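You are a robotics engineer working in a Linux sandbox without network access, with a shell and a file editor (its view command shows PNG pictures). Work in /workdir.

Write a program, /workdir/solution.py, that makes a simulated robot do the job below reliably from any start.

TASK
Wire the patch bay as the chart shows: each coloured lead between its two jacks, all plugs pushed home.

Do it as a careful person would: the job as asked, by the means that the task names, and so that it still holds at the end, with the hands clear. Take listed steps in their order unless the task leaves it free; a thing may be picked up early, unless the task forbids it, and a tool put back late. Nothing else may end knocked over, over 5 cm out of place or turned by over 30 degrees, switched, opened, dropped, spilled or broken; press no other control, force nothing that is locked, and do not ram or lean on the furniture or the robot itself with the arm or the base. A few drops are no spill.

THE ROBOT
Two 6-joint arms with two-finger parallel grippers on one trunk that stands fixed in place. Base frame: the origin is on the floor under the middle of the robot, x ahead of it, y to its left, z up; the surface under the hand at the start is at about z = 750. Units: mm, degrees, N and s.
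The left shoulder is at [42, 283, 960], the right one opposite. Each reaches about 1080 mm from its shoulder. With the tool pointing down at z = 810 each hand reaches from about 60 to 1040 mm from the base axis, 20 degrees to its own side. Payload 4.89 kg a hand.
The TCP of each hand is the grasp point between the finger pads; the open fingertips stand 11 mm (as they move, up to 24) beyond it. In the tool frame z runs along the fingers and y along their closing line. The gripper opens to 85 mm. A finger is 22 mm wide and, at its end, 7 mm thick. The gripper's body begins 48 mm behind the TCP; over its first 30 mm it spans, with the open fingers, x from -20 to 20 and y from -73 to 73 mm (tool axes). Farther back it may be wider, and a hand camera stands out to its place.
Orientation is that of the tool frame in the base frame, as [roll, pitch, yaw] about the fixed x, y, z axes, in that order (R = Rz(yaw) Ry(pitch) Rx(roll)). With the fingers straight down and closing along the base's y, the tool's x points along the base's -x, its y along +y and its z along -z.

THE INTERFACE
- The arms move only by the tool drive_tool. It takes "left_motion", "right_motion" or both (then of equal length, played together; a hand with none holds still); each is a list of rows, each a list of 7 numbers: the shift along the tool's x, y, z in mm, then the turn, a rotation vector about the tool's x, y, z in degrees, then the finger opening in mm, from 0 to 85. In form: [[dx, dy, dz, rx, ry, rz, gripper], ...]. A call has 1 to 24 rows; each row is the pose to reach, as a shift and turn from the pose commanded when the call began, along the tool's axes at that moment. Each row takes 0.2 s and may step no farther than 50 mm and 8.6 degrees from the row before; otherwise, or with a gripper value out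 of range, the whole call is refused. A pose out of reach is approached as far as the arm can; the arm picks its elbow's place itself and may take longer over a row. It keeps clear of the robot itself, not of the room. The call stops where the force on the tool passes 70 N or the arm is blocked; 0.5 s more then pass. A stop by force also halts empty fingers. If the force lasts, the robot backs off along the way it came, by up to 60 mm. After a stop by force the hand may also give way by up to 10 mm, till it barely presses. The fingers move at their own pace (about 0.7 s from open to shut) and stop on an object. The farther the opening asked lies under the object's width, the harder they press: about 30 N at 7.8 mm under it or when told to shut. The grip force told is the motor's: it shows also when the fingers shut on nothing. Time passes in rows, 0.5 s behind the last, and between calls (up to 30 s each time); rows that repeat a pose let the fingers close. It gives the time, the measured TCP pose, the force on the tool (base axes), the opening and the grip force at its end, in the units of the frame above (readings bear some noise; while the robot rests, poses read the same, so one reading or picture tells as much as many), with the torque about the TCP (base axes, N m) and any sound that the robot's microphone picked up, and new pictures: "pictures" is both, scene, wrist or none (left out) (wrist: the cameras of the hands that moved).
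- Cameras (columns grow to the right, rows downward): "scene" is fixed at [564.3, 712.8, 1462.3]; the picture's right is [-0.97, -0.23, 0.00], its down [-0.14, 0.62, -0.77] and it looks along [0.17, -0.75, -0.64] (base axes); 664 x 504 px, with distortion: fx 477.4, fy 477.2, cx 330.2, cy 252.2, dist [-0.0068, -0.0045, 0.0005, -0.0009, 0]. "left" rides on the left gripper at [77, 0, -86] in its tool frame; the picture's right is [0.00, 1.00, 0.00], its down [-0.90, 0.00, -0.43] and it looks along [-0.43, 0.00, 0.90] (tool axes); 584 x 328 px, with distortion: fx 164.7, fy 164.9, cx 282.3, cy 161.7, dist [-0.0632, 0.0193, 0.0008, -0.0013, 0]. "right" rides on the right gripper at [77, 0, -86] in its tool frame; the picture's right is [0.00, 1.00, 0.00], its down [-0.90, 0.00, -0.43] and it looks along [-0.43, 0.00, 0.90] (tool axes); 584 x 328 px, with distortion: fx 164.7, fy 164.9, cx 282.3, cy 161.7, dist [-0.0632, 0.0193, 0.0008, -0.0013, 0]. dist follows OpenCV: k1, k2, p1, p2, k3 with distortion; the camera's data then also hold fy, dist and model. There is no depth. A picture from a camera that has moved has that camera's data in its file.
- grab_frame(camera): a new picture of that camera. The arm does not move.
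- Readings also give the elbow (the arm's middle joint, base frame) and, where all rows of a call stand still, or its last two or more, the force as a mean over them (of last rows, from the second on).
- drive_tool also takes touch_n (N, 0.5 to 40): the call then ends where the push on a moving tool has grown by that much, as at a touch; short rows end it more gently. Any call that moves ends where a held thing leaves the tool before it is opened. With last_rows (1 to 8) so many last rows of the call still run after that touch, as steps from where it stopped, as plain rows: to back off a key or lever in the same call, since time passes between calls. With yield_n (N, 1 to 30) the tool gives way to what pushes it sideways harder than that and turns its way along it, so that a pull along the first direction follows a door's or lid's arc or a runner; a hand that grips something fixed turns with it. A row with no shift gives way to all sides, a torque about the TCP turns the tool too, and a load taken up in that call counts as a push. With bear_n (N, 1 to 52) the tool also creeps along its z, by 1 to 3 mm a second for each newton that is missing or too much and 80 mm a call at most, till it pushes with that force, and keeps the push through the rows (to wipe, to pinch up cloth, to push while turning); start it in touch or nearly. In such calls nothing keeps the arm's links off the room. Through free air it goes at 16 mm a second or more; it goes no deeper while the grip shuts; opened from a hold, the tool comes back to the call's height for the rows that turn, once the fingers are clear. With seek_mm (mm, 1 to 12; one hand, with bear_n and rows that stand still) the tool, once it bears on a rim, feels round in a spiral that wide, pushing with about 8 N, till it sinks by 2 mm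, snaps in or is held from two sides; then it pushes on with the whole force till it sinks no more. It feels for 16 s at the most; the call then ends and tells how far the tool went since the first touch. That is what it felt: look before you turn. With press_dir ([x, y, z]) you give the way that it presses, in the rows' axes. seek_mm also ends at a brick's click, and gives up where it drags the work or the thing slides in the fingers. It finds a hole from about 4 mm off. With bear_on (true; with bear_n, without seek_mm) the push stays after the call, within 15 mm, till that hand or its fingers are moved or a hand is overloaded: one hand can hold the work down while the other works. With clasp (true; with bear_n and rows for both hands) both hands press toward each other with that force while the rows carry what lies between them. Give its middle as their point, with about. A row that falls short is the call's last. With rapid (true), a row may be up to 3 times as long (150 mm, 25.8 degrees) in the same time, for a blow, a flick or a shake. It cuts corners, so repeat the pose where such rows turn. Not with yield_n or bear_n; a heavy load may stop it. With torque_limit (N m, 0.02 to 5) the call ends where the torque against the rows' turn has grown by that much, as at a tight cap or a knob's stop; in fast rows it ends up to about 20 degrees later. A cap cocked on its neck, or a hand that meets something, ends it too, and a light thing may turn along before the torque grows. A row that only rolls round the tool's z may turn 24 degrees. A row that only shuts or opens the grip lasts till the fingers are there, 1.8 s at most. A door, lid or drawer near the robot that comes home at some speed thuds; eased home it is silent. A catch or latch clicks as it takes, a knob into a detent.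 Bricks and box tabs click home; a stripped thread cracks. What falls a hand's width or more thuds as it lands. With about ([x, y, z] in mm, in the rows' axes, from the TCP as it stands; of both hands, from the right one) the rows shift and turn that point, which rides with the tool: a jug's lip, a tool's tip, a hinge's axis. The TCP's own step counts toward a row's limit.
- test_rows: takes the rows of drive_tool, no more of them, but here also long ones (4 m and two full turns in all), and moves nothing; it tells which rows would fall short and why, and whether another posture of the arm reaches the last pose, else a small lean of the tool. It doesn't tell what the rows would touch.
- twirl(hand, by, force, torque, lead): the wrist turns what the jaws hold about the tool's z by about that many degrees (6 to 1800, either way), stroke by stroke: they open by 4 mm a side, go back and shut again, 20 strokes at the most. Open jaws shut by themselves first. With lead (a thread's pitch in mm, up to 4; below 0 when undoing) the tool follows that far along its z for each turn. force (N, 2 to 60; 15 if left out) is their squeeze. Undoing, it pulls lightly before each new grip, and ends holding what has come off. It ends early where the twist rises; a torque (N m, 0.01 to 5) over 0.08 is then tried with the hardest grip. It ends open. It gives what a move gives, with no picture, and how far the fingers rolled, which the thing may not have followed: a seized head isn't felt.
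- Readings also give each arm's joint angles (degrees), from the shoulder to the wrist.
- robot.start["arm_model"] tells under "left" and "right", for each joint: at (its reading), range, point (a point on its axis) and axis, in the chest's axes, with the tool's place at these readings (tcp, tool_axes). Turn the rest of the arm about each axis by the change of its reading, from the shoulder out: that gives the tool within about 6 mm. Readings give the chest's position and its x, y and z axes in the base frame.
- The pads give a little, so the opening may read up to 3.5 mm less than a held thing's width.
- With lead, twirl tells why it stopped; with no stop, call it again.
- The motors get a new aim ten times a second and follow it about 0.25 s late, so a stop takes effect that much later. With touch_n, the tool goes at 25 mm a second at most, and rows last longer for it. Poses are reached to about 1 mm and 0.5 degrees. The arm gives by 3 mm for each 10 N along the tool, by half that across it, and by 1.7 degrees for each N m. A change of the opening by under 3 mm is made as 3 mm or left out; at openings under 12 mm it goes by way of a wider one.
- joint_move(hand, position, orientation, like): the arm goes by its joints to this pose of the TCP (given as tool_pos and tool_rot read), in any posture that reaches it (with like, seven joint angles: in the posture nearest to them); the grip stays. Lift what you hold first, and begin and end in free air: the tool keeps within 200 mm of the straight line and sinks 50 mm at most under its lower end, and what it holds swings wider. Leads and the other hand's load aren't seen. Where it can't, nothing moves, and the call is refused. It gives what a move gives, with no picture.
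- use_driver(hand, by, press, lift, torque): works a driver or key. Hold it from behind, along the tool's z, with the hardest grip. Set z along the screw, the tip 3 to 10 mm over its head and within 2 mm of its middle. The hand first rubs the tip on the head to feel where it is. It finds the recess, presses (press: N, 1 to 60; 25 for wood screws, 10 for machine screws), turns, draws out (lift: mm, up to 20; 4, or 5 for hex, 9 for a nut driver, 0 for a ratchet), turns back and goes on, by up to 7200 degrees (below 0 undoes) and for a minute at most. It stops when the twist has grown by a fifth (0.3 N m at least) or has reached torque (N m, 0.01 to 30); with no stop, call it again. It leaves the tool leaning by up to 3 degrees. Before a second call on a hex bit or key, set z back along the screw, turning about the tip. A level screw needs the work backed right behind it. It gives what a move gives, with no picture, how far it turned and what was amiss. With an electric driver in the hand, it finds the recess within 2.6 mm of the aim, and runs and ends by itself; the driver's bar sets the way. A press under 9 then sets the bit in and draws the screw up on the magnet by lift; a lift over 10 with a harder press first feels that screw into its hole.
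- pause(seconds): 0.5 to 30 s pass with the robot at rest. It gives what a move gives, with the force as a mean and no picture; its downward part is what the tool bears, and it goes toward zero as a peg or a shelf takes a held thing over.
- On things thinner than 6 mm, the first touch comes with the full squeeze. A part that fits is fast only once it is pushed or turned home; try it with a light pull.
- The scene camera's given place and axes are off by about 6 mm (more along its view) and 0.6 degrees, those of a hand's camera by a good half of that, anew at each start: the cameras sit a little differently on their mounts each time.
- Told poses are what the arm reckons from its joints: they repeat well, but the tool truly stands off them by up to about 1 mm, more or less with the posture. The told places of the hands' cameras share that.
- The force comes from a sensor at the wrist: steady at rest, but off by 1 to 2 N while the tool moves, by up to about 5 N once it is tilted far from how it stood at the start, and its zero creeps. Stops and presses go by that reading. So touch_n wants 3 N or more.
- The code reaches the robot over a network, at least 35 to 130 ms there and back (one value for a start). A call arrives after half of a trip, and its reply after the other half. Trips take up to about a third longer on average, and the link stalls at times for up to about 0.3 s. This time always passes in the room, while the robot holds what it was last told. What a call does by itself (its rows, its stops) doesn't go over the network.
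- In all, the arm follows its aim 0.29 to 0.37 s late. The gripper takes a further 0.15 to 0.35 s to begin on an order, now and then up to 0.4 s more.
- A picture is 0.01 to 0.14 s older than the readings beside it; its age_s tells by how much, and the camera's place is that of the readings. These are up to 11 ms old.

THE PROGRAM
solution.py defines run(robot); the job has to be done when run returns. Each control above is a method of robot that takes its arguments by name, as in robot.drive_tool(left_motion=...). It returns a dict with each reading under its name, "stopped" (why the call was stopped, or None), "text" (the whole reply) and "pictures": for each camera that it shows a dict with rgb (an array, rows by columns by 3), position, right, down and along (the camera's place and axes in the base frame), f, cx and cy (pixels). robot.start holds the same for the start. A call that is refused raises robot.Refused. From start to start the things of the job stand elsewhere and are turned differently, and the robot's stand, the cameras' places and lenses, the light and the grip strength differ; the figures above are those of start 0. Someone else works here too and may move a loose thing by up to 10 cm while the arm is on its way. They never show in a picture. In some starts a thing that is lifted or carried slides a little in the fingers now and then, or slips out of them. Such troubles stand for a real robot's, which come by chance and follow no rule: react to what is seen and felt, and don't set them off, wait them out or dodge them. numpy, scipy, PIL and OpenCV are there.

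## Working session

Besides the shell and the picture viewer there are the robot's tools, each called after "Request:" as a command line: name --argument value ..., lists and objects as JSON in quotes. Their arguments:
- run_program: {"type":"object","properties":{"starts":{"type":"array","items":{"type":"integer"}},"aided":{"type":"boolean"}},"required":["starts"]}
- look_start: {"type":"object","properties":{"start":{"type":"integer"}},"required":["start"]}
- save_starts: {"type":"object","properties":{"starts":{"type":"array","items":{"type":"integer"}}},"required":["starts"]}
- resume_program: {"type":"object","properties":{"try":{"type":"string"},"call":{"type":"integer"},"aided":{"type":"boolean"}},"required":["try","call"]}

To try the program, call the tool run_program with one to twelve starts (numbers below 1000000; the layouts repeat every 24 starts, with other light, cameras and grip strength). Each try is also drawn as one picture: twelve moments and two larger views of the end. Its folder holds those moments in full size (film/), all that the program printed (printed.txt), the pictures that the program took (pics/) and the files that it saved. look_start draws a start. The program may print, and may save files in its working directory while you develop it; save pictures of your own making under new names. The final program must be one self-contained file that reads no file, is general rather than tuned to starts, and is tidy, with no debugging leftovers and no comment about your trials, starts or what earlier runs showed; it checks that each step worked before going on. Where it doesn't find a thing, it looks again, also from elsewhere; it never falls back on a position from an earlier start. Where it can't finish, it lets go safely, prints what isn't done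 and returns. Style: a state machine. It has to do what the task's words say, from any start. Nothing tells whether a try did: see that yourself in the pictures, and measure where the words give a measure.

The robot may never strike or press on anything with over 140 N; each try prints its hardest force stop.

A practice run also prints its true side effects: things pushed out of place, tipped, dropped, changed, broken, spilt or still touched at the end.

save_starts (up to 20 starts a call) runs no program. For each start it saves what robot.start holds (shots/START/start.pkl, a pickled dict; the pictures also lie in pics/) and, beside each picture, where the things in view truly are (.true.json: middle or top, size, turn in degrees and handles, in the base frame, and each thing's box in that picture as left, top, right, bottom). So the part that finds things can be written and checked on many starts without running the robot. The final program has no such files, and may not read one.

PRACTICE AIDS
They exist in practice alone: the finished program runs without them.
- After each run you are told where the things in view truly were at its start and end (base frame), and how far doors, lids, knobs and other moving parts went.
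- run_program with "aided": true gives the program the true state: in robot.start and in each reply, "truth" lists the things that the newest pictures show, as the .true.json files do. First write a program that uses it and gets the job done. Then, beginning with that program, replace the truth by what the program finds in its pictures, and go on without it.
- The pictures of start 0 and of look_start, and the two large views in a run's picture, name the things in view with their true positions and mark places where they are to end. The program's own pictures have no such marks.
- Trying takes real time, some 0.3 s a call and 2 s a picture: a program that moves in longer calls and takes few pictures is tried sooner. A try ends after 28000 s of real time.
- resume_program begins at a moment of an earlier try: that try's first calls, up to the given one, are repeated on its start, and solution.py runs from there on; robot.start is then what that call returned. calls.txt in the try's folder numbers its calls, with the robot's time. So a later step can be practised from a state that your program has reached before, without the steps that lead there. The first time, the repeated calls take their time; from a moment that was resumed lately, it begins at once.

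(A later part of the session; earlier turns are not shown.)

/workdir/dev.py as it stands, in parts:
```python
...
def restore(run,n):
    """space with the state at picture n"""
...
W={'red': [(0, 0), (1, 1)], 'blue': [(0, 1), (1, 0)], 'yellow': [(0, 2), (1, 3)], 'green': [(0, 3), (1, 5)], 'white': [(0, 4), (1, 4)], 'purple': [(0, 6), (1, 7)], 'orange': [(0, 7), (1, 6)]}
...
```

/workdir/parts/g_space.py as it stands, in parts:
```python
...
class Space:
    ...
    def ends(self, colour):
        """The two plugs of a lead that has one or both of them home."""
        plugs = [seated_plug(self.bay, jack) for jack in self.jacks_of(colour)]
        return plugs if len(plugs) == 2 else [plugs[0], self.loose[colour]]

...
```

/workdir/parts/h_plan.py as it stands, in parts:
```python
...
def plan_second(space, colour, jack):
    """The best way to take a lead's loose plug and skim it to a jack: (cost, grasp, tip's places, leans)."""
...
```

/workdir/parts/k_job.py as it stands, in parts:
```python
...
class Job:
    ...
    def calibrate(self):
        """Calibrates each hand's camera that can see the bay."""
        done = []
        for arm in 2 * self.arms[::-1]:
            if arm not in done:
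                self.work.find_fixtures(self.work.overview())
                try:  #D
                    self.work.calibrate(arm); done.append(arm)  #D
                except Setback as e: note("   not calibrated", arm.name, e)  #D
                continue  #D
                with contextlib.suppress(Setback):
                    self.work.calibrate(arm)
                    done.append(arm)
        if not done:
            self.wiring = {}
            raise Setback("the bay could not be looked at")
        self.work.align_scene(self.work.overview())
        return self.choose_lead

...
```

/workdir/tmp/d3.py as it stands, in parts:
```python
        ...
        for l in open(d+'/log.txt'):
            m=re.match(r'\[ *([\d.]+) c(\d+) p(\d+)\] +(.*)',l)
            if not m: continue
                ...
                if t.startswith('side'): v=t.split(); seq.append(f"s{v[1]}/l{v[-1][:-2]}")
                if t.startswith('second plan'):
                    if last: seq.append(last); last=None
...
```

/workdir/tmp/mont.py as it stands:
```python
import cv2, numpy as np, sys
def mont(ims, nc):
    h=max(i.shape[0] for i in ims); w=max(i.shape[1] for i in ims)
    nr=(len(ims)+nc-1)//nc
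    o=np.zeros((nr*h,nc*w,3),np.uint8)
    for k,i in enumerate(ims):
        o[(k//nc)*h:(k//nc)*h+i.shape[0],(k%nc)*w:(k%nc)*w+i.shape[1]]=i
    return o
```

```bash
cd /workdir && cat runs/01[4-9]*/log.txt | grep -E "STOPPED|creep stop|sound" | sed -E 's/^\[[^]]*\] +//; s/[0-9.-]+/N/g; s/\[[ N]*\]//g' | cut -c1-150 | sort | uniq -c | sort -rn | head -20; grep -h "in hand" runs/01[89]*/log.txt | grep TRUE | awk '{for(i=1;i<=NF;i++) if($i=="along") a=$(i+1); print a, $NF}' | sort -n | awk '{a[NR]=$1} END{print a[1],a[2],a[3],a[int(NR*0.02)],a[int(NR/2)],a[int(NR*0.98)],a[NR-2],a[NR-1],a[NR]}'; tmp/lg2 018_start1 28 36; tmp/lg2 018_start20 46 56
```

```text
    509 sound ['heard: snap']
     19 sound ['heard: pop']
     10 STOPPED stopped in row N (left hand): the force on the tool passed its limit at N N (the readings are from after the stop); the commanded pose is now 
      3 sound ['heard: thud']
      2 creep stop stopped in row N (right hand): the force on the tool changed by as much as was asked; the  
      1 sound ['heard: pop, thud, thud, thud, thud']
      1 creep stop stopped in row N (right hand): the force on the tool changed by as much as was asked; the   
      1 STOPPED stopped in row N (right hand): the force on the tool passed its limit at N N (the readings are from after the stop); the commanded pose is now
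-6.9 -3.1 -2.5 -1.4 0.8 2.6 3.0 3.0 3.1
 | p28 2nd [-17, -38, 24, 0.86, [0.41, 0.01
c103 p29 find_lead blue | p32 direct 3.6 least 1.5 2 plugs ('right', 45, 2.1, -90, (1.4661297803342963, 240.0))
c110 p32 take_first blue | p33 last look [-0.1 0. 0. ] 0.1 1.02 1.0 | TRUE along 1.8 off [-0.6 -1. 0. ] ang 4.4 | p33 width 14.0 37.6 [ 0.2 0.1 -0.3] [-1.6 1.5 0.2]
c117 p33 bring_first blue | p34 side -120 1.5 (0, 1) 7.0 | p36 peck 0 0 11.1 | p36 <snap']
 | p46 2nd [-28, -43, 24, 0.86, [0.45, -0.06
c199 p47 find_lead yellow | p50 direct 2.4 least 0.6 2 plugs ('right', 45, 1.8, -90, (0.6149810438830102, 240.0))
c205 p50 take_first yellow | p51 last look [ 0.1 -0.1 0. ] 0.1 0.88 1.0 | TRUE along 2.4 off [-0.9 -1.6 0. ] ang 4.0 | p51 width 14.1 27.0 [0.1 0.5 0.2] [2.1 2.6 1.3]
c212 p51 bring_first yellow | p52 side -116 0.6 (0, 2) -1.0 | p54 peck 0 0 8.7 | p54 <snap']
c258 p56 check_second yellow
```

```bash
cd /workdir && cat > tmp/d5.py <<'EOF'
from dev import *
import re
for d in sorted(glob.glob(f'/workdir/runs/{sys.argv[1]}_start*'),key=lambda d:int(d.split('start')[-1])):
    run=d.split('/')[-1]; first={}; later={}; st=None; pend=None
    for l in open(d+'/log.txt'):
        m=re.match(r'\[ *([\d.]+) c(\d+) p(\d+)\] +(.*)',l)
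        if not m: continue
        t=m[4]
        if t.startswith('STATE'):
            if st and st[0]=='check_second' and st[1] not in first and t.split()[1]=='choose_lead': first[st[1]]=int(m[3])+1
            st=t.split()[1:]
        if t.startswith('second plan'): later.setdefault(st[1],[]).append(round(float(t.split()[2])))
    out=[]
    for c,n in first.items():
        try:
            sp=restore(run,n)
            for a in sp.arms: a.parked=True
            cost=plan_second(sp,c,max(W[c]))[0]
            a,p=sp.ends(c); q=(p.centre-a.centre)@sp.bay.axes
            out.append(f"{c[:2]}({q[0]:.0f},{q[1]:.0f},{q[2]:.0f}) {cost:.0f}>{','.join(map(str,later.get(c,[])))}")
        except Exception as e: out.append(f'{c} {e!r}')
    print(run[4:].replace('start',''),*out,sep=' | ',flush=True)
EOF
(./py tmp/d5.py 018 > tmp/o1.txt 2>&1 &) ; ./py tmp/d5.py 019 > tmp/o2.txt 2>&1; sleep 20; cat tmp/o1.txt tmp/o2.txt
```

```text
1 | re(-16,-38,24) 3>4 | bl(-10,-54,28) 3>2 | ye(-21,-38,23) 9>30,2 | gr(-14,-45,26) 4>3 | wh(-21,-40,25) 6>5 | pu(-32,-26,25) 4>7 | or(-42,-36,28) 3>1
2 | re(-16,-39,24) 3>9 | bl(-38,-32,26) 32>1000,3 | ye(-33,-38,28) 4>2 | gr(-40,-32,24) 12>9 | wh(-27,-35,27) 3>1 | pu(-39,-20,25) 5>13 | or(-54,-19,27) 24>22
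3 | re(-15,-42,28) 3>3 | bl(-10,-42,24) 3>1 | ye(-16,-44,24) 5>3 | gr(-9,-44,24) 4>3 | wh(-8,-43,26) 3>4 | pu(-29,-31,24) 4>7 | or(-36,-26,27) 7>5
4 | re(-17,-41,28) 3>6 | bl(-19,-45,24) 3>1 | ye(-27,-34,26) 7>6 | gr(-10,-43,24) 4>3 | wh(-12,-41,25) 3>2 | pu(-31,-33,26) 4>6 | or(-38,-21,24) 7>4
5 | re(-27,-32,26) 4>7 | bl(-47,-41,16) 13>1000,3 | ye(-40,-35,23) 4>30,3 | gr(-28,-36,26) 4>4 | wh(-23,-36,23) 3>1 | pu(-48,-13,25) 7>6 | or(-42,-21,23) 5>2
7 | re(-18,-37,24) 3>3 | bl(-28,-52,26) 3>1,1 | ye(-32,-34,24) 8>6 | gr(-26,-36,24) 4>3 | wh(-33,-31,25) 6>4 | pu(-32,-31,25) 4>3 | or(-41,-29,29) 7>6
8 | re(-19,-37,25) 3>5 | bl(-35,-36,26) 9>18 | ye(-28,-39,28) 3>2 | gr(-27,-37,25) 5>4 | wh(-38,-27,26) 8>6 | pu(-24,-37,25) 4>3 | or(-39,-27,24) 29>11
12 | re(-15,-37,25) 3>5 | bl(-19,-44,28) 3>2 | ye(-18,-42,24) 3>2,1 | gr(-11,-43,25) 4>8 | wh(-30,-33,24) 31>37,10 | pu(-26,-36,25) 4>3 | or(-35,-25,26) 7>5
19 | re(-27,-32,27) 3>3 | bl(13,-80,-2) 35>28,16 | ye(-29,-42,27) 4>3 | gr(-14,-41,26) 4>2 | wh(-20,-38,25) 5>2 | pu(-16,-42,26) 3>8 | or(-23,-37,25) 8>7
20 | re(-10,-40,25) 3>4 | bl(-28,-43,24) 9>6,6 | ye(-29,-55,25) 3>2 | gr(-18,-41,26) 4>4 | wh(-16,-42,24) 3>1 | pu(-28,-33,26) 4>6 | or(-40,-19,27) 10>11
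22 | re(-13,-39,25) 3>4 | bl(-10,-46,25) 3>1 | ye(-19,-44,26) 3>8 | gr(-10,-42,24) 4>4 | wh(-14,-41,25) 3>2 | pu(-41,-19,27) 4>16 | or(-43,-15,26) 17>17
23 | re(-13,-39,25) 3>5 | bl(-30,-36,24) 24>2 | ye(-37,-27,26) 6>27,21 | gr(-29,-33,24) 4>3 | wh(-32,-31,24) 6>4 | pu(-28,-32,24) 4>3 | or(-29,-39,28) 3>1
24 | re(-11,-40,25) 3>7 | bl(-1,-51,28) 3>1 | ye(-19,-45,25) 10>56 | gr(-7,-45,27) 4>3 | wh(-21,-41,26) 10>4 | pu(-27,-33,24) 4>5 | or(-33,-27,25) 6>4
30 | re(-20,-37,25) 3>4 | bl(-23,-55,25) 3>1 | ye(-26,-43,25) 5>6,2 | gr(-16,-41,24) 4>23,28,16 | wh(-23,-38,24) 7>2 | pu(-39,-19,26) 4>6 | or(-39,-18,25) 6>3
33 | re(-14,-39,24) 3>4 | bl(-14,-39,24) 3>2 | ye(-10,-46,25) 3>2 | gr(-20,-38,25) 10>10 | wh(-23,-37,26) 4>4 | pu(-35,-24,26) 4>5 | or(-36,-24,25) 4>2
34 | re(-19,-40,29) 3>6 | bl(-40,-55,18) 3>4 | ye(-36,-32,26) 4>22,13 | gr(-25,-38,24) 4>3 | wh(-31,-34,25) 6>3 | pu(-29,-33,25) 4>3 | or(-31,-34,24) 4>2
35 | re(-13,-41,26) 3>53,5 | bl(31,-118,-38) 7>561,5 | ye(-27,-42,24) 6>2 | gr(-23,-38,25) 4>5 | wh(-39,-24,27) 18>11 | pu(-27,-36,24) 4>2 | or(-44,-14,26) 1000>1000,1000,3
37 | re(-19,-36,25) 3> | bl(-34,-44,23) 7> | ye(-37,-31,27) 4> | gr(-37,-28,26) 6> | pu(-41,-13,26) 4>
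38 | re(-21,-36,24) 3>4 | bl(-27,-40,24) 4>1 | ye(-42,-30,24) 25>2 | gr(-30,-35,25) 4>24,30 | wh(-32,-30,24) 5>4 | pu(-24,-36,24) 3>4 | or(-36,-26,24) 9>12
39 | re(-14,-42,27) 3>9 | bl(-32,-45,22) 13>5 | ye(-44,-40,27) 6>8 | gr(-33,-30,25) 4>3 | wh(-17,-45,27) 3>1 | pu(-38,-21,25) 5>21 | or(-41,-13,26) 48>1000,1000,1
40 | re(-12,-40,25) 3>3 | bl(-26,-42,26) 5>7 | ye(-36,-29,25) 9>7 | gr(-30,-33,25) 4>3 | wh(-32,-29,24) 5>2 | pu(-24,-36,25) 3>2 | or(-34,-28,25) 9>6
41 | re(-12,-40,25) 3>6 | bl(56,-70,-4) 28>50 | ye(-48,-37,24) 1000>1000,29 | gr(-18,-42,26) 4>6 | wh(-33,-36,27) 15>11 | pu(-29,-28,24) 4>3 | or(-31,-28,24) 4>3
42 | re(-20,-36,24) 3>3 | bl(-24,-40,26) 4>3 | ye(-30,-39,25) 7>5 | gr(-16,-42,25) 4>3 | wh(-15,-41,25) 3>1 | pu(-37,-22,27) 5>21 | or(-41,-16,25) 29>17
45 | re(-24,-33,24) 3>9 | bl(-50,-29,24) 32>1000,1000 | ye(-32,-126,-38) 5>4 | gr(-30,-34,25) 4>4 | wh(-30,-33,26) 3>1 | pu(-34,-25,27) 4>3 | or(-41,-15,27) 31>35
```

```bash
cd /workdir && cat > tmp/d6.py <<'EOF'
import glob,re,sys,numpy as np,collections
rows=[]
for run in sys.argv[1:]:
    for d in sorted(glob.glob(f'/workdir/runs/{run}_start*')):
        st=None; pend=None; last=None
        for l in open(d+'/log.txt'):
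            m=re.match(r'\[ *([\d.]+) c(\d+) p(\d+)\] +(.*)',l)
            if not m: continue
            t=m[4]
            if t.startswith('STATE'):
                if pend and last and st[0]=='check_second': rows.append(pend+last); pend=None
                last=None; st=t.split()[1:]
            if t.startswith('hanging'): h=[float(x) for x in re.findall(r'-?[\d.]+',t)[:3]]
            if t.startswith('side'): v=t.split(); pend=[st[1],float(v[1]),float(v[-1]),np.hypot(h[0],h[1]),-h[2]]
            if t.startswith('second [[') and pend and st[1]==pend[0]: last=[float(x) for x in re.findall(r'-?[\d.]+',t)[:3]]
R=np.array([r[1:] for r in rows]); col=np.array([r[0] for r in rows])
pred=(R[:,0]+R[:,1]+180)%360-180; act=np.degrees(np.arctan2(R[:,5],R[:,4])); rad=np.hypot(R[:,4],R[:,5]); up=R[:,6]>14
for c in dict.fromkeys(col):
    k=(col==c)&up; print(c,k.sum(),'pred',pred[k].mean().round(),pred[k].std().round(),'act',act[k].mean().round(),act[k].std().round(),'err sd',(act-pred)[k].std().round(),'rad',rad[k].mean().round(),rad[k].std().round())
for lo,hi in ((0,55),(55,65),(65,75),(75,85),(85,200)):
    k=(R[:,3]>=lo)&(R[:,3]<hi); u=k&up
    print('drop',lo,hi,k.sum(),'fell',(k&~up).sum(),'err',(act-pred)[u].mean().round(),(act-pred)[u].std().round(),'rad',rad[u].mean().round(),rad[u].std().round(),'gap',R[u,2].mean().round())
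for lo,hi in ((-180,-145),(-145,-132),(-132,-120),(-120,-110),(-110,-60)):
    k=(pred>=lo)&(pred<hi); u=k&up
    print('pred',lo,hi,k.sum(),'fell',(k&~up).sum(),'act',act[u].mean().round(),act[u].std().round())
print([(c,*r.round().tolist()) for c,r in zip(col[~up],R[~up])])
EOF
python3 tmp/d6.py 018 019
```

```text
red 24 pred -109.0 6.0 act -114.0 7.0 err sd 11.0 rad 42.0 1.0
blue 21 pred -114.0 9.0 act -120.0 14.0 err sd 10.0 rad 52.0 6.0
yellow 23 pred -118.0 10.0 act -127.0 12.0 err sd 6.0 rad 50.0 5.0
green 24 pred -120.0 9.0 act -120.0 13.0 err sd 7.0 rad 45.0 2.0
white 23 pred -113.0 11.0 act -125.0 13.0 err sd 8.0 rad 45.0 2.0
purple 24 pred -137.0 16.0 act -138.0 13.0 err sd 8.0 rad 44.0 2.0
orange 25 pred -132.0 12.0 act -146.0 11.0 err sd 8.0 rad 46.0 4.0
drop 0 55 10 fell 0 err -24.0 6.0 rad 43.0 2.0 gap 42.0
drop 55 65 86 fell 0 err -9.0 8.0 rad 45.0 3.0 gap 46.0
drop 65 75 54 fell 0 err -3.0 8.0 rad 47.0 4.0 gap 51.0
drop 75 85 10 fell 0 err 8.0 5.0 rad 50.0 6.0 gap 57.0
drop 85 200 8 fell 4 err -4.0 11.0 rad 60.0 7.0 gap 61.0
pred -180 -145 9 fell 0 act -156.0 6.0
pred -145 -132 18 fell 1 act -146.0 11.0
pred -132 -120 44 fell 0 act -135.0 9.0
pred -120 -110 52 fell 2 act -121.0 12.0
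pred -110 -60 45 fell 1 act -114.0 9.0
[(np.str_('blue'), -107.0, -13.0, 57.0, 92.0, 13.0, -80.0, -2.0), (np.str_('blue'), -114.0, -4.0, 57.0, 104.0, 31.0, -118.0, -38.0), (np.str_('blue'), -116.0, 16.0, 56.0, 92.0, 56.0, -70.0, -4.0), (np.str_('yellow'), -146.0, 10.0, 61.0, 122.0, -32.0, -126.0, -38.0)]
```

```bash
cd /workdir && tmp/lg2 019_start37 84 128 150; ls runs/019_start45/d/state* | tr '\n' ' '; cat tmp/x_slide.py
```

```text
 | p86 SETBACK the white lead is caught under the chart
c383 p87 find_lead white | p90 SETBACK the white lead is caught under the chart
c391 p91 find_lead white | p94 SETBACK the white lead is caught under the chart
c399 p95 find_lead white | p98 direct 1000.0 least 0.7 2 plugs None | p98 move 2.3
c405 p98 move_lead white | p98 grasp white left plug 70 False 0.1 [941. 141. 757.] to [ 710. -195. 757.] 90 | p99 last look [-0.8 0.2 0. ] 0.0 0.94 1.0 | TRUE along -1.8 off [ 0.1 0.2 -0. ] ang 3.0 | p99 width 13.9 23.7 [-0.1 -0.1 -0.4] [-1.5 -0.2 1.2] | p100 STOPPED stopped in row 14 (left hand): the force on the tool passed its limit at 72 N (the readings are from after the stop); the commanded pose is no | p100 SETBACK stopped in row 14 (left hand): the force on the tool passed its limit at 72 N (the readings are from after the stop); the commanded pose is no | p101 STOPPED stopped in row 13 (left hand): the force on the tool passed its limit at 81 N (the readings are from after the stop); the commanded pose is no | p101 SETBACK stopped in row 13 (left hand): the force on the tool passed its limit at 81 N (the readings are from after the stop); the commanded pose is no | p102 STOPPED stopped in row 11 (left hand): the force on the tool passed its limit at 88 N (the readings are from after the stop); the commanded pose is no | p102 SETBACK stopped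 in row 11 (left hand): the force on the tool passed its limit at 88 N (the readings are from after the stop); the commanded pose is no | p103 STOPPED stopped in row 7 (left hand): the force on the tool passed its limit at 70 N (the readings are from after the stop); the commanded pose is now | p103 SETBACK stopped in row 7 (left hand): the force on the tool passed its limit at 70 N (the readings are from after the stop); the commanded pose is now
c431 p104 check_second red | p107 2nd [-39, -55, -1, 0.88, [-0.27, -0.16
c441 p108 find_lead white | p109 STOPPED stopped in row 4 (left hand): the force on the tool passed its limit at 94 N (the readings are from after the stop); the commanded pose is now | p109 SETBACK stopped in row 4 (left hand): the force on the tool passed its limit at 94 N (the readings are from after the stop); the commanded pose is now
c446 p110 find_lead purple | p113 direct 1000.0 least 0.7 2 plugs None | p113 move 1.8
c453 p113 move_lead purple | p113 grasp purple right plug 72 True 0.2 [ 875. -356. 757.] to [ 761. -271. 757.] 105 | p114 last look [-0. -0.2 0. ] 0.1 0.96 1.0 | - | p114 width 13.9 23.8 [-0.4 0.6 0.4] [-0.7 -0.3 0.2]
c468 p115 find_lead purple | p118 direct 4.7 least 0.7 2 plugs ('right', 45, 2.1, -90, (2.543192760090007, 225.0))
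c474 p118 take_first purple | p119 last look [-0. -0.1 0. ] 0.3 0.86 1.0 | - | p119 width 13.6 24.0 [0.3 0.5 0.1] [-0.6 1.1 0.5]
c481 p119 bring_first purple | p120 side -113 12.2 (0, 6) -56.0 | p122 peck 0.0 315 7.1 | p122 <snap']
c528 p124 check_second purple | p127 2nd [-41, -14, 26, 0.7, [0.31, -0.3
c539 p128 find_lead orange | p128 SETBACK the arm fell short | p128 ABORT
runs/019_start45/d/state_1007.pkl runs/019_start45/d/state_1018.pkl runs/019_start45/d/state_104.pkl runs/019_start45/d/state_1092.pkl runs/019_start45/d/state_1109.pkl runs/019_start45/d/state_1126.pkl runs/019_start45/d/state_1135.pkl runs/019_start45/d/state_1159.pkl runs/019_start45/d/state_1163.pkl runs/019_start45/d/state_1166.pkl runs/019_start45/d/state_1169.pkl runs/019_start45/d/state_1172.pkl runs/019_start45/d/state_1175.pkl runs/019_start45/d/state_1178.pkl runs/019_start45/d/state_1181.pkl runs/019_start45/d/state_1184.pkl runs/019_start45/d/state_1187.pkl runs/019_start45/d/state_1190.pkl runs/019_start45/d/state_1193.pkl runs/019_start45/d/state_1196.pkl runs/019_start45/d/state_1199.pkl runs/019_start45/d/state_1202.pkl runs/019_start45/d/state_1205.pkl runs/019_start45/d/state_1208.pkl runs/019_start45/d/state_1211.pkl runs/019_start45/d/state_1214.pkl runs/019_start45/d/state_1217.pkl runs/019_start45/d/state_1220.pkl runs/019_start45/d/state_1223.pkl runs/019_start45/d/state_1226.pkl runs/019_start45/d/state_1229.pkl runs/019_start45/d/state_1232.pkl runs/019_start45/d/state_182.pkl runs/019_start45/d/state_193.pkl runs/019_start45/d/state_208.pkl runs/019_start45/d/state_295.pkl runs/019_start45/d/state_306.pkl runs/019_start45/d/state_315.pkl runs/019_start45/d/state_33.pkl runs/019_start45/d/state_400.pkl runs/019_start45/d/state_412.pkl runs/019_start45/d/state_494.pkl runs/019_start45/d/state_504.pkl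 runs/019_start45/d/state_586.pkl runs/019_start45/d/state_596.pkl runs/019_start45/d/state_678.pkl runs/019_start45/d/state_688.pkl runs/019_start45/d/state_741.pkl runs/019_start45/d/state_797.pkl runs/019_start45/d/state_875.pkl runs/019_start45/d/state_93.pkl runs/019_start45/d/state_950.pkl _RESUME = ('016_start13', 325)
class Job(Job):
    def move_lead(self, colour, grasp, bend, way):
        self.pinch(grasp, colour); arm = grasp.arm; p0 = arm.p + 2 * UP; f0 = arm.force; R = arm.R
        ax = unit(flat(grasp.plug.axis)); note("axis", ax.round(2), "chart", self.space.chart.axes[:, 2].round(2))
        for k in range(1, 30):
            arm.line(p0 + 5.0 * k * ax, R, step=3.0); note("slide", 5 * k, (arm.force - f0).round(1), arm.width)
            if k % 6 == 0: self.work.look(arm)
            if np.linalg.norm(arm.force - f0) > 25: break
        self.work.look(arm); self.work.look()
        return None
```

```bash
cd /workdir && wc -l parts/* && cat parts/k_job.py
```

```text
   206 parts/a_base.py
    82 parts/b_hand.py
   161 parts/c_view.py
   230 parts/d_room.py
   333 parts/e_leads.py
   144 parts/f_arm.py
   330 parts/g_space.py
   368 parts/h_plan.py
   107 parts/i_seat.py
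   218 parts/j_work.py
   461 parts/k_job.py
  2640 total


# -------------------------------------------------------------------- the job

class Job:
    """The state machine. Each state does one step, checks it and returns the next state."""
    SETBACKS_A_ROUND, ROUNDS, MOVES_A_LEAD = 8, 2, 3

    def __init__(self, robot):
        self.work = Work(robot)
        self.space, self.arms = self.work.space, self.work.arms
        self.wiring = {}
        self.colour = self.options = self.jack = self.lean = None
        self.grasp = self.hold = self.carried = None
        self.views, self.fumbles = [], 0
        self.setbacks, self.moves, self.misses = collections.Counter(), collections.Counter(), collections.Counter()
        self.leans, self.standing = collections.defaultdict(list), set()
        self.searched, self.urgent, self.inspections = set(), [], 0

    def run(self):
        state = self.survey
        while state is not None:
            note("STATE", getattr(state, "func", state).__name__, self.colour)  #D
            try:
                state = state()
            except Exception as setback:
                note("SETBACK", setback if isinstance(setback, Setback) else "BUG " + _tb.format_exc())  #D
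                self.setbacks[self.colour] += 1
                if self.setbacks[self.colour] >= 2 * self.ROUNDS * self.SETBACKS_A_ROUND:
                    state = self.finish
                else:
                    state = self.shake_off if isinstance(setback, Snag) and self.grasp is None else self.recover

    def open_jacks(self, colour):
        return [jack for jack in self.wiring[colour] if jack not in self.space.seated]

    def unstarted(self):
        return [colour for colour in self.wiring if not self.space.jacks_of(colour)]

    # .................................................................. survey

    def survey(self):
        """Finds the bay and the chart, and reads the chart twice alike."""
        readings = []
        for view in self.work.sweep():
            self.work.find_fixtures(view)
            reading = self.space.chart and self.space.chart.read(view)
            if reading and reading in readings and self.space.bay:
                self.wiring = reading
                note(reading)  #D
                return self.calibrate
            readings.append(reading)
        raise Setback("the bay or the chart could not be made out")

    def calibrate(self):
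        """Calibrates each hand's camera that can see the bay."""
        done = []
        for arm in 2 * self.arms[::-1]:
            if arm not in done:
                self.work.find_fixtures(self.work.overview())
                try:  #D
                    self.work.calibrate(arm); done.append(arm)  #D
                except Setback as e: note("   not calibrated", arm.name, e)  #D
                continue  #D
                with contextlib.suppress(Setback):
                    self.work.calibrate(arm)
                    done.append(arm)
        if not done:
            self.wiring = {}
            raise Setback("the bay could not be looked at")
        self.work.align_scene(self.work.overview())
        return self.choose_lead

    def turn(self, colour):
        """The back row is filled first, from left to right; then the loose plugs are taken from right to left."""
        column = min(self.wiring[colour])[1]
        order = (1, -column) if colour in self.standing else (0, column)
        return self.setbacks[colour] // self.SETBACKS_A_ROUND, colour not in self.urgent[-1:], order

    def doubted(self):
        return [colour for colour, plug in self.space.loose.items() if not plug.score and colour not in self.searched]

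    def choose_lead(self):
        space = self.space
        view = self.work.overview()
        moved = self.work.find_fixtures(view)
        self.work.sense_leads([view], self.unstarted())
        if moved:
            views = self.work.view_bay(3)
            self.work.locate_bay(views)
            self.work.track_bay(views)
            self.work.align_scene(view)
            self.searched.clear()
        self.work.sense_standing([view], self.searched)
        waiting = [colour for colour in self.wiring if self.open_jacks(colour) and self.turn(colour)[0] < self.ROUNDS]
        if not waiting or any(arm.heard("pop") for arm in self.arms):
            return self.inspect
        if self.doubted():
            self.colour = self.doubted()[-1]
            return self.check_second
        self.colour = colour = min(waiting, key=self.turn)
        self.options = Options(space, colour, min(self.wiring[colour]), self.leans[colour])
        if not space.jacks_of(colour):
            return self.find_lead
        if self.misses[colour] >= 3:
            return self.unplug
        return self.take_second if colour in self.standing else self.accept_second

    # ..................................................... a lead on the table

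    def study(self, colour):
        """Looks at a lead on the table, and at its neighbours, from three sides."""
        self.views = []
        near = Outlook((170.0, 210.0, 270.0), (42.0, 56.0, 70.0, 84.0))
        for outlook in (Outlook((230.0, 280.0, 340.0), (58.0, 70.0, 84.0)), near, near):
            lead = self.space.lying[colour]
            self.views.append(self.work.look_at(lead.beads[:, :3], outlook, self.views))
            self.work.sense_leads(self.views, self.unstarted(), lead.middle)
            if colour not in self.space.lying:
                raise Setback(f"the {colour} lead is not where it was")

    def find_lead(self):
        space, colour, sweep = self.space, self.colour, self.work.sweep()
        while colour not in space.lying and (view := next(sweep, None)):
            self.work.sense_leads([view], self.unstarted())
        if colour in space.lying and space.lying[colour].middle[2] < PANEL_Z - 10.0:
            self.study(colour)
        else:
            self.views = self.work.sense_fallen(colour)
        if colour not in space.lying:
            raise Setback(f"the {colour} lead is nowhere to be seen")
        if space.under_chart(colour):
            raise Setback(f"the {colour} lead is caught under the chart")
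        return self.plan_lead

    def plan_lead(self):
        """Wires the lead from where it lies, unless it had better be laid elsewhere first."""
        space, colour, options = self.space, self.colour, self.options
        lead, plans = space.lying[colour], [(BLOCKED, None)]
        for arm, plug in itertools.product(self.arms, lead.plugs):
            clutter = space.clutter(colour).plus([beside(lead.beads, plug.centre, plug.axis, TIP, 60.0)])
            plans += [(grasp.cost + options.best(arm, grasp.slant, grasp.side)[0], grasp)
                      for grasp in wiring_grasps(space, arm, plug, lead.rest(plug), clutter)]
        cost, grasp = min(plans, key=lambda plan: plan[0])
        note("  direct", round(cost, 1), "least", round(options.least(), 1), len(lead.plugs), "plugs", grasp and (grasp.arm.name, grasp.slant, round(grasp.cost, 1), round(grasp.side), options.best(grasp.arm, grasp.slant, grasp.side)))  #D
        if grasp is None or cost > options.least() + 7.0 and self.moves[colour] < self.MOVES_A_LEAD:
            move_cost, *move = plan_move(space, colour, options)
            note("  move", round(move_cost, 1))  #D
            if move_cost < cost and move_cost < BLOCKED and self.moves[colour] < 3 * self.MOVES_A_LEAD:
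                return functools.partial(self.move_lead, colour, *move)
        return functools.partial(self.take_first, grasp) if grasp else self.clear_neighbour

    def clear_neighbour(self):
        """Lays the lead that is most in the way somewhere else."""
        tree = cKDTree(self.space.lying[self.colour].beads[:, :3])
        nearness = {colour: np.sum(tree.query(lead.beads[:, :3])[0] < 45.0) for colour, lead in self.space.lying.items()}
        for colour in sorted(nearness, key=nearness.get, reverse=True):
            if colour != self.colour and nearness[colour] and self.moves[colour] < 2 * self.MOVES_A_LEAD:
                self.study(colour)
                cost, *move = plan_move(self.space, colour)
                if cost < BLOCKED:
                    return functools.partial(self.move_lead, colour, *move)
        raise Setback("the lead cannot be taken hold of")

    def pinch(self, grasp, colour):
        """Goes in, with a last look on the way, and shuts the fingers."""
        arm, (p, R) = grasp.arm, grasp.pose()
        self.work.go(arm, backed_off(p, R), R)
        arm.grip(grasp.opening)
        view = self.work.look(arm)
        if grasp.plug:
            lying = grasp.plug.centre[2] < LYING_Z + 0.1
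            plug = refine_plug([view, *self.views], colour, grasp.plug, lying, 2.0) if self.views else grasp.plug
            (fit,), (shown,) = outline_fit(view, colour, plug.centre[None], plug.axis[None], 2.5, lying)
            note("   last look", (plug.centre - grasp.plug.centre).round(1), round(angle_between(plug.axis, grasp.plug.axis), 1), round(fit, 2), round(shown, 2), "|", against(plug, view, colour))  #D
            if self.views and shown > 0.5 and fit < 0.2 * shown or np.linalg.norm(plug.centre - grasp.plug.centre) > 7.0:
                raise Setback("the plug is not where it was")
            grasp = grasp.onto(plug)
            p, R = grasp.pose()
        elif view.sample(grasp.centre + 3.0 * sphere(20), view.mask(colour)).max() < 0.5:
            raise Setback("the cord is not where it was")
        self.grasp = grasp
        arm.tether = arm.p
        if grasp.centre[2] > PANEL_Z - 10.0 or self.space.jacks_of(colour):
            self.searched.clear()
        arm.creep([backed_off(p, R, share) for share in (0.85, 0.65, 0.45, 0.3, 0.15, 0.0)], [R] * 6, 8.0)
        arm.settle(p, R)
        arm.grip(SHUT)
        note("   width", arm.width, arm.reply[arm.name + "_grasp_force"], (arm.p - p).round(1), arm.force.round(1))  #D
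        low, high = (10.0, 16.0) if grasp.plug else (1.2, 7.0)
        if not low < arm.width < high:
            raise Setback(f"the fingers stopped at {arm.width:.0f} mm")
        self.hold = Hold(grasp.slant, grasp.depth)

    def pick_up(self, grasp, colour):
        self.pinch(grasp, colour)
        self.carried = colour
        del self.space.lying[colour]
        grasp.arm.line(grasp.arm.p + 30.0 * UP, step=8.0)

    def lay_down(self, bend, way):
        grasp, arm = self.grasp, self.grasp.arm
        places, axes = grasp.laying(bend, way, 20)
        self.work.go(arm, places[0], axes[0], grasp.load)
        self.work.look(arm)  #D
        arm.move(places[1:-1], axes[1:-1])
        arm.follow(*straight(arm.p, arm.R, places[-1], axes[-1], 4.0), touch_n=6.0)
        self.space.lying[self.carried] = Lead(beads(laid_out(bend, way), CORD_R))
        self.let_go(OPEN)

    def let_go(self, opening):
        arm = self.grasp.arm
        self.grasp = self.hold = self.carried = None
        self.fumbles = 0
        arm.grip(opening)
        arm.feel_along(*straight(arm.p, arm.R, backed_off(arm.p, arm.R), arm.R, 7.0))

    def move_lead(self, colour, grasp, bend, way):
        note("  grasp", colour, grasp.arm.name, "plug" if grasp.plug else f"cord {grasp.length:.0f}", grasp.slant, grasp.mirrored, round(grasp.cost, 1), grasp.centre.round(), "to", bend.round(), round(bearing(way)))  #D
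        self.moves[colour] += 1
        self.pick_up(grasp, colour)
        self.lay_down(bend, way)
        return self.find_lead

    def take_first(self, grasp):
        self.pick_up(grasp, self.colour)
        return self.bring_first

    def bring_first(self):
        """Turns the held plug upright in front of the bay, sees how the lead hangs, and lowers it to its jack.

        If the second plug hangs hidden against the held one, it is first set down beside the jack."""
        grasp, arm, bay = self.grasp, self.grasp.arm, self.space.bay
        self.jack, lean = min(self.wiring[self.colour]), self.options.best(arm, grasp.slant, grasp.side)[1]
        shifts = np.array(list(itertools.product((-70.0, 0.0, 70.0, 140.0), (-90.0, -130.0, -180.0, -240.0), (180.0, 210.0, 240.0))))
        p, R = self.hold.upright(bay.jack(self.jack) + shifts @ bay.axes.T, lean)
        cost = self.space.cost(arm, p, R, arm.span, self.space.clutter(strict=True), 16.0, grasp.load)
        self.work.go(arm, p[np.argmin(cost + np.linalg.norm(shifts, axis=1) / 300)], R, grasp.load)
        arm.wait(1.0)
        held = self.hold.plug(arm)
        view = self.work.look(arm)
        note("   in hand", against(held, view, self.colour))  #D
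        loose = hanging_plug(view, self.colour, held)
        if loose is None and self.setbacks[self.colour] < 2:
            raise Setback("the lead does not hang freely")
        rest = grasp.pose()[1] @ arm.R.T @ flat(loose.centre - held.centre) if loose else np.cross(grasp.inward, grasp.axis)
        self.grasp = grasp = dataclasses.replace(grasp, rest=rest)
        cost, self.lean = self.options.best(arm, grasp.slant, grasp.side)
        note("   side", round(grasp.side), round(cost, 1), self.jack, wrap(self.lean - bay.yaw).round())  #D
        if cost > self.options.least() + 20.0:
            raise Setback("the lead hangs the wrong way round")
        above = bay.jack(self.jack) + (0.0 if loose else HANG_GAP * heading(self.lean + grasp.side + 15.0))
        self.work.go(arm, *self.hold.upright(above + HOVER * UP, self.lean), grasp.load)
        arm.wait(1.0)
        self.work.track_bay([self.work.look(arm)])
        arm.tether = arm.p
        self.searched.clear()
        arm.creep(*straight(arm.p, arm.R, *self.hold.upright(above + SKIM * UP, self.lean), 5.0), 9.0)
        return self.seat_plug

    # ........................................................ plugs on the bay

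    def seat_plug(self):
        arm, space, colour = self.grasp.arm, self.space, self.colour
        arm.creep(*straight(arm.p, arm.R, *self.hold.upright(space.bay.jack(self.jack) + SKIM * UP, self.lean), 5.0), 9.0)
        view = self.work.look(arm)
        note("   in hand", against(self.hold.plug(arm), view, colour))  #D
        self.work.track_bay([view])
        Seating(arm, self.hold, space.bay.jack(self.jack), self.lean).run()
        self.note_seated(self.jack, colour)
        if self.open_jacks(colour):
            space.loose[colour] = Plug(space.bay.jack(self.jack) + HANG_GAP * heading(self.lean + self.grasp.side) + TIP * UP, -UP, 0.0)
            self.leans[colour].append(self.lean)
        self.let_go(NARROW)
        self.work.look(arm)  #D
        return self.choose_lead

    def note_seated(self, jack, colour):
        self.space.seated[jack], self.space.sags[colour] = colour, Sag()
        self.space.loose.pop(colour, None)
        self.misses[colour] = 0
        self.urgent = [other for other in self.urgent if other != colour]

    def locate_second(self):
        """Finds the loose plug of a lead whose other plug is home, and sees what has become of its neighbours."""
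        space, colour = self.space, self.colour
        self.searched.add(colour)
        self.views = []
        while len(self.views) < 6:
            anchor, plug = space.ends(colour)
            ahead = (plug.centre - anchor.centre) @ space.bay.axes[:, 1] < 10.0 and len(self.views) < 4
            outlook = Outlook((125.0, 150.0, 180.0, 220.0, 280.0) if plug.score else (200.0, 240.0, 290.0), (36.0, 46.0, 56.0, 66.0),
                              50.0, 27.0, -space.bay.axes[:, 1] if ahead else None, anchor.centre)
            self.views.append(self.work.look_at(plug.at(np.array([-24.0, 0.0, 24.0])), outlook, self.views))
            self.work.track_bay(self.views)
            found = loose_plugs(self.views, colour, space.bay, anchor) if len(self.views) > 1 else []
            if found:
                note("     ", against(found[0], self.views[-1], colour))  #D
                steady = np.linalg.norm(found[0].centre - plug.centre) < 3.0 and angle_between(found[0].axis, plug.axis) < 10.0
                space.loose[colour] = found[0]
                if steady and len(self.views) > 2 and found[0].score > 0.5:
                    self.work.sense_standing(self.views, self.searched)
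                    show(self.views, space)  #D
                    return
        show(self.views, space)  #D
        self.misses[colour] += 1
        space.loose[colour].score = 0.0
        raise Setback("the loose plug was not found")

    def check_second(self):
        """Looks for a loose plug that has just been set down, or that no longer shows where it stood."""
        self.locate_second()
        if out_of_the_way(self.space, self.colour):
            self.standing.add(self.colour)
        return self.choose_lead

    def accept_second(self):
        """A loose plug may wait for its turn if it is out of the way; if not, the lead is set down afresh."""
        if not self.space.loose[self.colour].score:
            self.locate_second()
        if not out_of_the_way(self.space, self.colour) and len(self.leans[self.colour]) < 3:
            return self.unplug
        self.standing.add(self.colour)
        return self.choose_lead

    def take_second(self):
        """Takes the loose plug and skims it to its jack, unless a neighbour had better go first."""
        space, colour = self.space, self.colour
        self.locate_second()
        if self.doubted():
            return self.choose_lead
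        self.jack = self.open_jacks(colour)[0]
        cost, grasp, tips, leans = plan_second(space, colour, self.jack)
        note("  second plan", round(cost, 1), *(grasp and (grasp.arm.name, grasp.slant, round(grasp.cost, 1), grasp.opening, "leans", wrap(leans - space.bay.yaw).round().astype(int).tolist(), ((tips - space.bay.jack(space.jacks_of(colour)[0])) @ space.bay.axes)[:, :2].round().astype(int).tolist()) or ()))  #D
        for other in space.loose if cost > 14.0 else ():
            near = np.linalg.norm(space.ends(other)[0].centre - space.ends(colour)[0].centre) < 3.5 * PITCH
            if near and other != colour and other not in self.urgent and other in self.standing:
                later = plan_second(space.wired(other, self.open_jacks(other)[0]), colour, self.jack)[0]
                note("  after", other, round(later, 1))  #D
                if later < cost - 8.0 and plan_second(space, other, self.open_jacks(other)[0])[0] < cost - 4.0:
                    self.urgent = [*(lead for lead in self.urgent if lead != colour), colour, other]
                    return self.choose_lead
        if cost > 70.0:
            self.misses[colour] += 2
            raise Setback("the loose plug cannot be brought to its jack")
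        self.pinch(grasp, colour)
        arm, self.lean, space.sags[colour] = grasp.arm, leans[-1], Sag()
        space.loose[colour] = Plug(self.grasp.centre, self.grasp.axis, 0.0)
        arm.line(arm.p + lift_for(self.grasp.plug), step=5.0)
        arm.forget("pop")
        places, axes = self.hold.upright(tips, leans)
        poses = [straight(*a, *b, 8.0, 5.0) for a, b in itertools.pairwise([(arm.p, arm.R), *zip(places, axes)])]
        self.misses[colour] += 1
        arm.feel_along(*map(np.concatenate, zip(*poses)), undo=True)
        return self.seat_plug

    def unplug(self):
        """Draws the seated plug out again, so that the loose one hangs free and can be set down afresh."""
        space, colour = self.space, self.colour
        jack, lean = space.jacks_of(colour)[0], self.leans[colour][-1]
        plug, clutter = seated_plug(space.bay, jack), space.clutter(colour)
        self.misses[colour] = 0
        self.leans[colour].append(lean)
        rest = flat(space.loose[colour].centre - plug.centre)
        grasps = [grasp for arm in self.arms for grasp in wiring_grasps(space, arm, plug, rest, clutter)]
        if not grasps:
            raise Setback("the seated plug cannot be taken hold of")
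        grasp = min(grasps, key=lambda g: g.cost + angle_between(-g.inward, heading(lean)) / 10 + self.options.best(g.arm, g.slant, g.side)[0])
        self.views = []
        self.pinch(grasp, colour)
        arm = grasp.arm
        arm.line(arm.p + (SHAFT + SKIM) * UP, step=3.0)
        note("   pulled", arm.force.round(1), arm.width)  #D
        arm.forget("pop")
        if arm.width < 10.0:
            raise Setback("the plug did not come out")
        del space.seated[jack], space.loose[colour]
        self.standing.discard(colour)
        self.carried = colour
        arm.line(arm.p + HOVER * UP)
        return self.bring_first

    # ................................................................ the end

    def put_back(self):
        """Lays the carried lead in the clear; if that fails again and again, it is lowered where it is."""
        arm = self.grasp.arm
        self.fumbles += 1
        if self.fumbles > 3:
            self.carried = None
            arm.follow(*straight(arm.p, arm.R, arm.p - (arm.p[2] - TABLE_Z - 30.0) * UP, arm.R, 5.0), touch_n=5.0)
            return
        tip = self.hold.plug(arm).at(TIP)
        if self.space.bay.box().distance(tip) < HOVER - 10.0 and tip[2] > PANEL_Z - SHAFT:
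            arm.line(arm.p + (PANEL_Z + HOVER - tip[2]) * UP, step=8.0)
        options = self.options if self.carried == self.colour and self.fumbles == 1 else None
        cost, bend, way = Places(self.space, self.carried, options).choose(self.grasp)
        if cost >= BLOCKED:
            raise Setback("there is no place to lay the lead")
        self.lay_down(bend, way)

    def shake_off(self):
        """Frees the fingers of a cord: they open wide and, the next time, turn; where there is no room, the hand steps aside."""
        arm = next(arm for arm in self.arms if arm.tether is not None)
        R = arm.R @ spin(UP * 50.0 * (-1) ** sum(self.setbacks.values()) * (arm.opening == WIDE))
        if self.space.cost(arm, arm.p, R, WIDE, self.space.clutter()) < BLOCKED:
            arm.grip(WIDE)
            arm.follow(*straight(arm.p, arm.R, arm.p, R), touch_n=TUG_N)
        else:
            aside = arm.p + 25.0 * unit(self.space.chance.normal(size=3) + UP)
            arm.follow(*straight(arm.p, arm.R, aside, arm.R, 5.0), touch_n=TUG_N)
        return self.choose_lead

    def recover(self):
        """Puts down what the hand holds and draws back, so that the lead can be looked at afresh."""
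        if self.carried and self.grasp.arm.width > 1.2:
            self.put_back()
        if self.grasp is not None:
            if self.colour in self.space.loose and self.grasp.arm.width > 10.0 and self.hold:
                held = self.hold.plug(self.grasp.arm)
                self.space.loose[self.colour] = Plug(held.centre, held.axis, 0.0)
            self.let_go(OPEN)
        if self.wiring:
            return self.choose_lead
        return self.survey if self.setbacks[None] < 3 else self.finish

    def inspect(self):
        """Sees that each plug stands in its jack. One that does not show there is taken up again, as is the least clear after a pop."""
        space, popped = self.space, sum(arm.forget("pop") for arm in self.arms)
        self.inspections += not popped
        if self.inspections > 2:
            return self.finish
        scores = self.work.judge_seated()
        for rank, jack in enumerate(sorted(scores, key=scores.get)):
            if scores[jack] < (0.5 if rank < popped else 0.15):
                colour = space.seated.pop(jack)
                space.loose.pop(colour, None)
                self.standing.discard(colour)
                if space.jacks_of(colour):
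                    space.loose[colour] = Plug(space.bay.jack(jack) + TIP * UP, -UP, 0.0)
                    self.standing.add(colour)
                self.searched.clear()
        return self.choose_lead if any(self.open_jacks(colour) for colour in self.wiring) else self.finish

    def finish(self):
        for arm in self.arms:
            try:
                self.work.park(arm)
            except Setback as setback:
                print(f"The {arm.name} arm is not drawn back: {setback}")
        if not self.wiring:
            print("Not done: the bay or the chart could not be made out, so no lead is wired.")
        for colour in self.wiring:
            for row, column in self.open_jacks(colour):
                print(f"Not done: the {colour} plug in {('OUT', 'IN')[row]} jack {column + 1}.")
        return None


def run(robot):
    watch(robot)  #D
    Job(robot).run()
```

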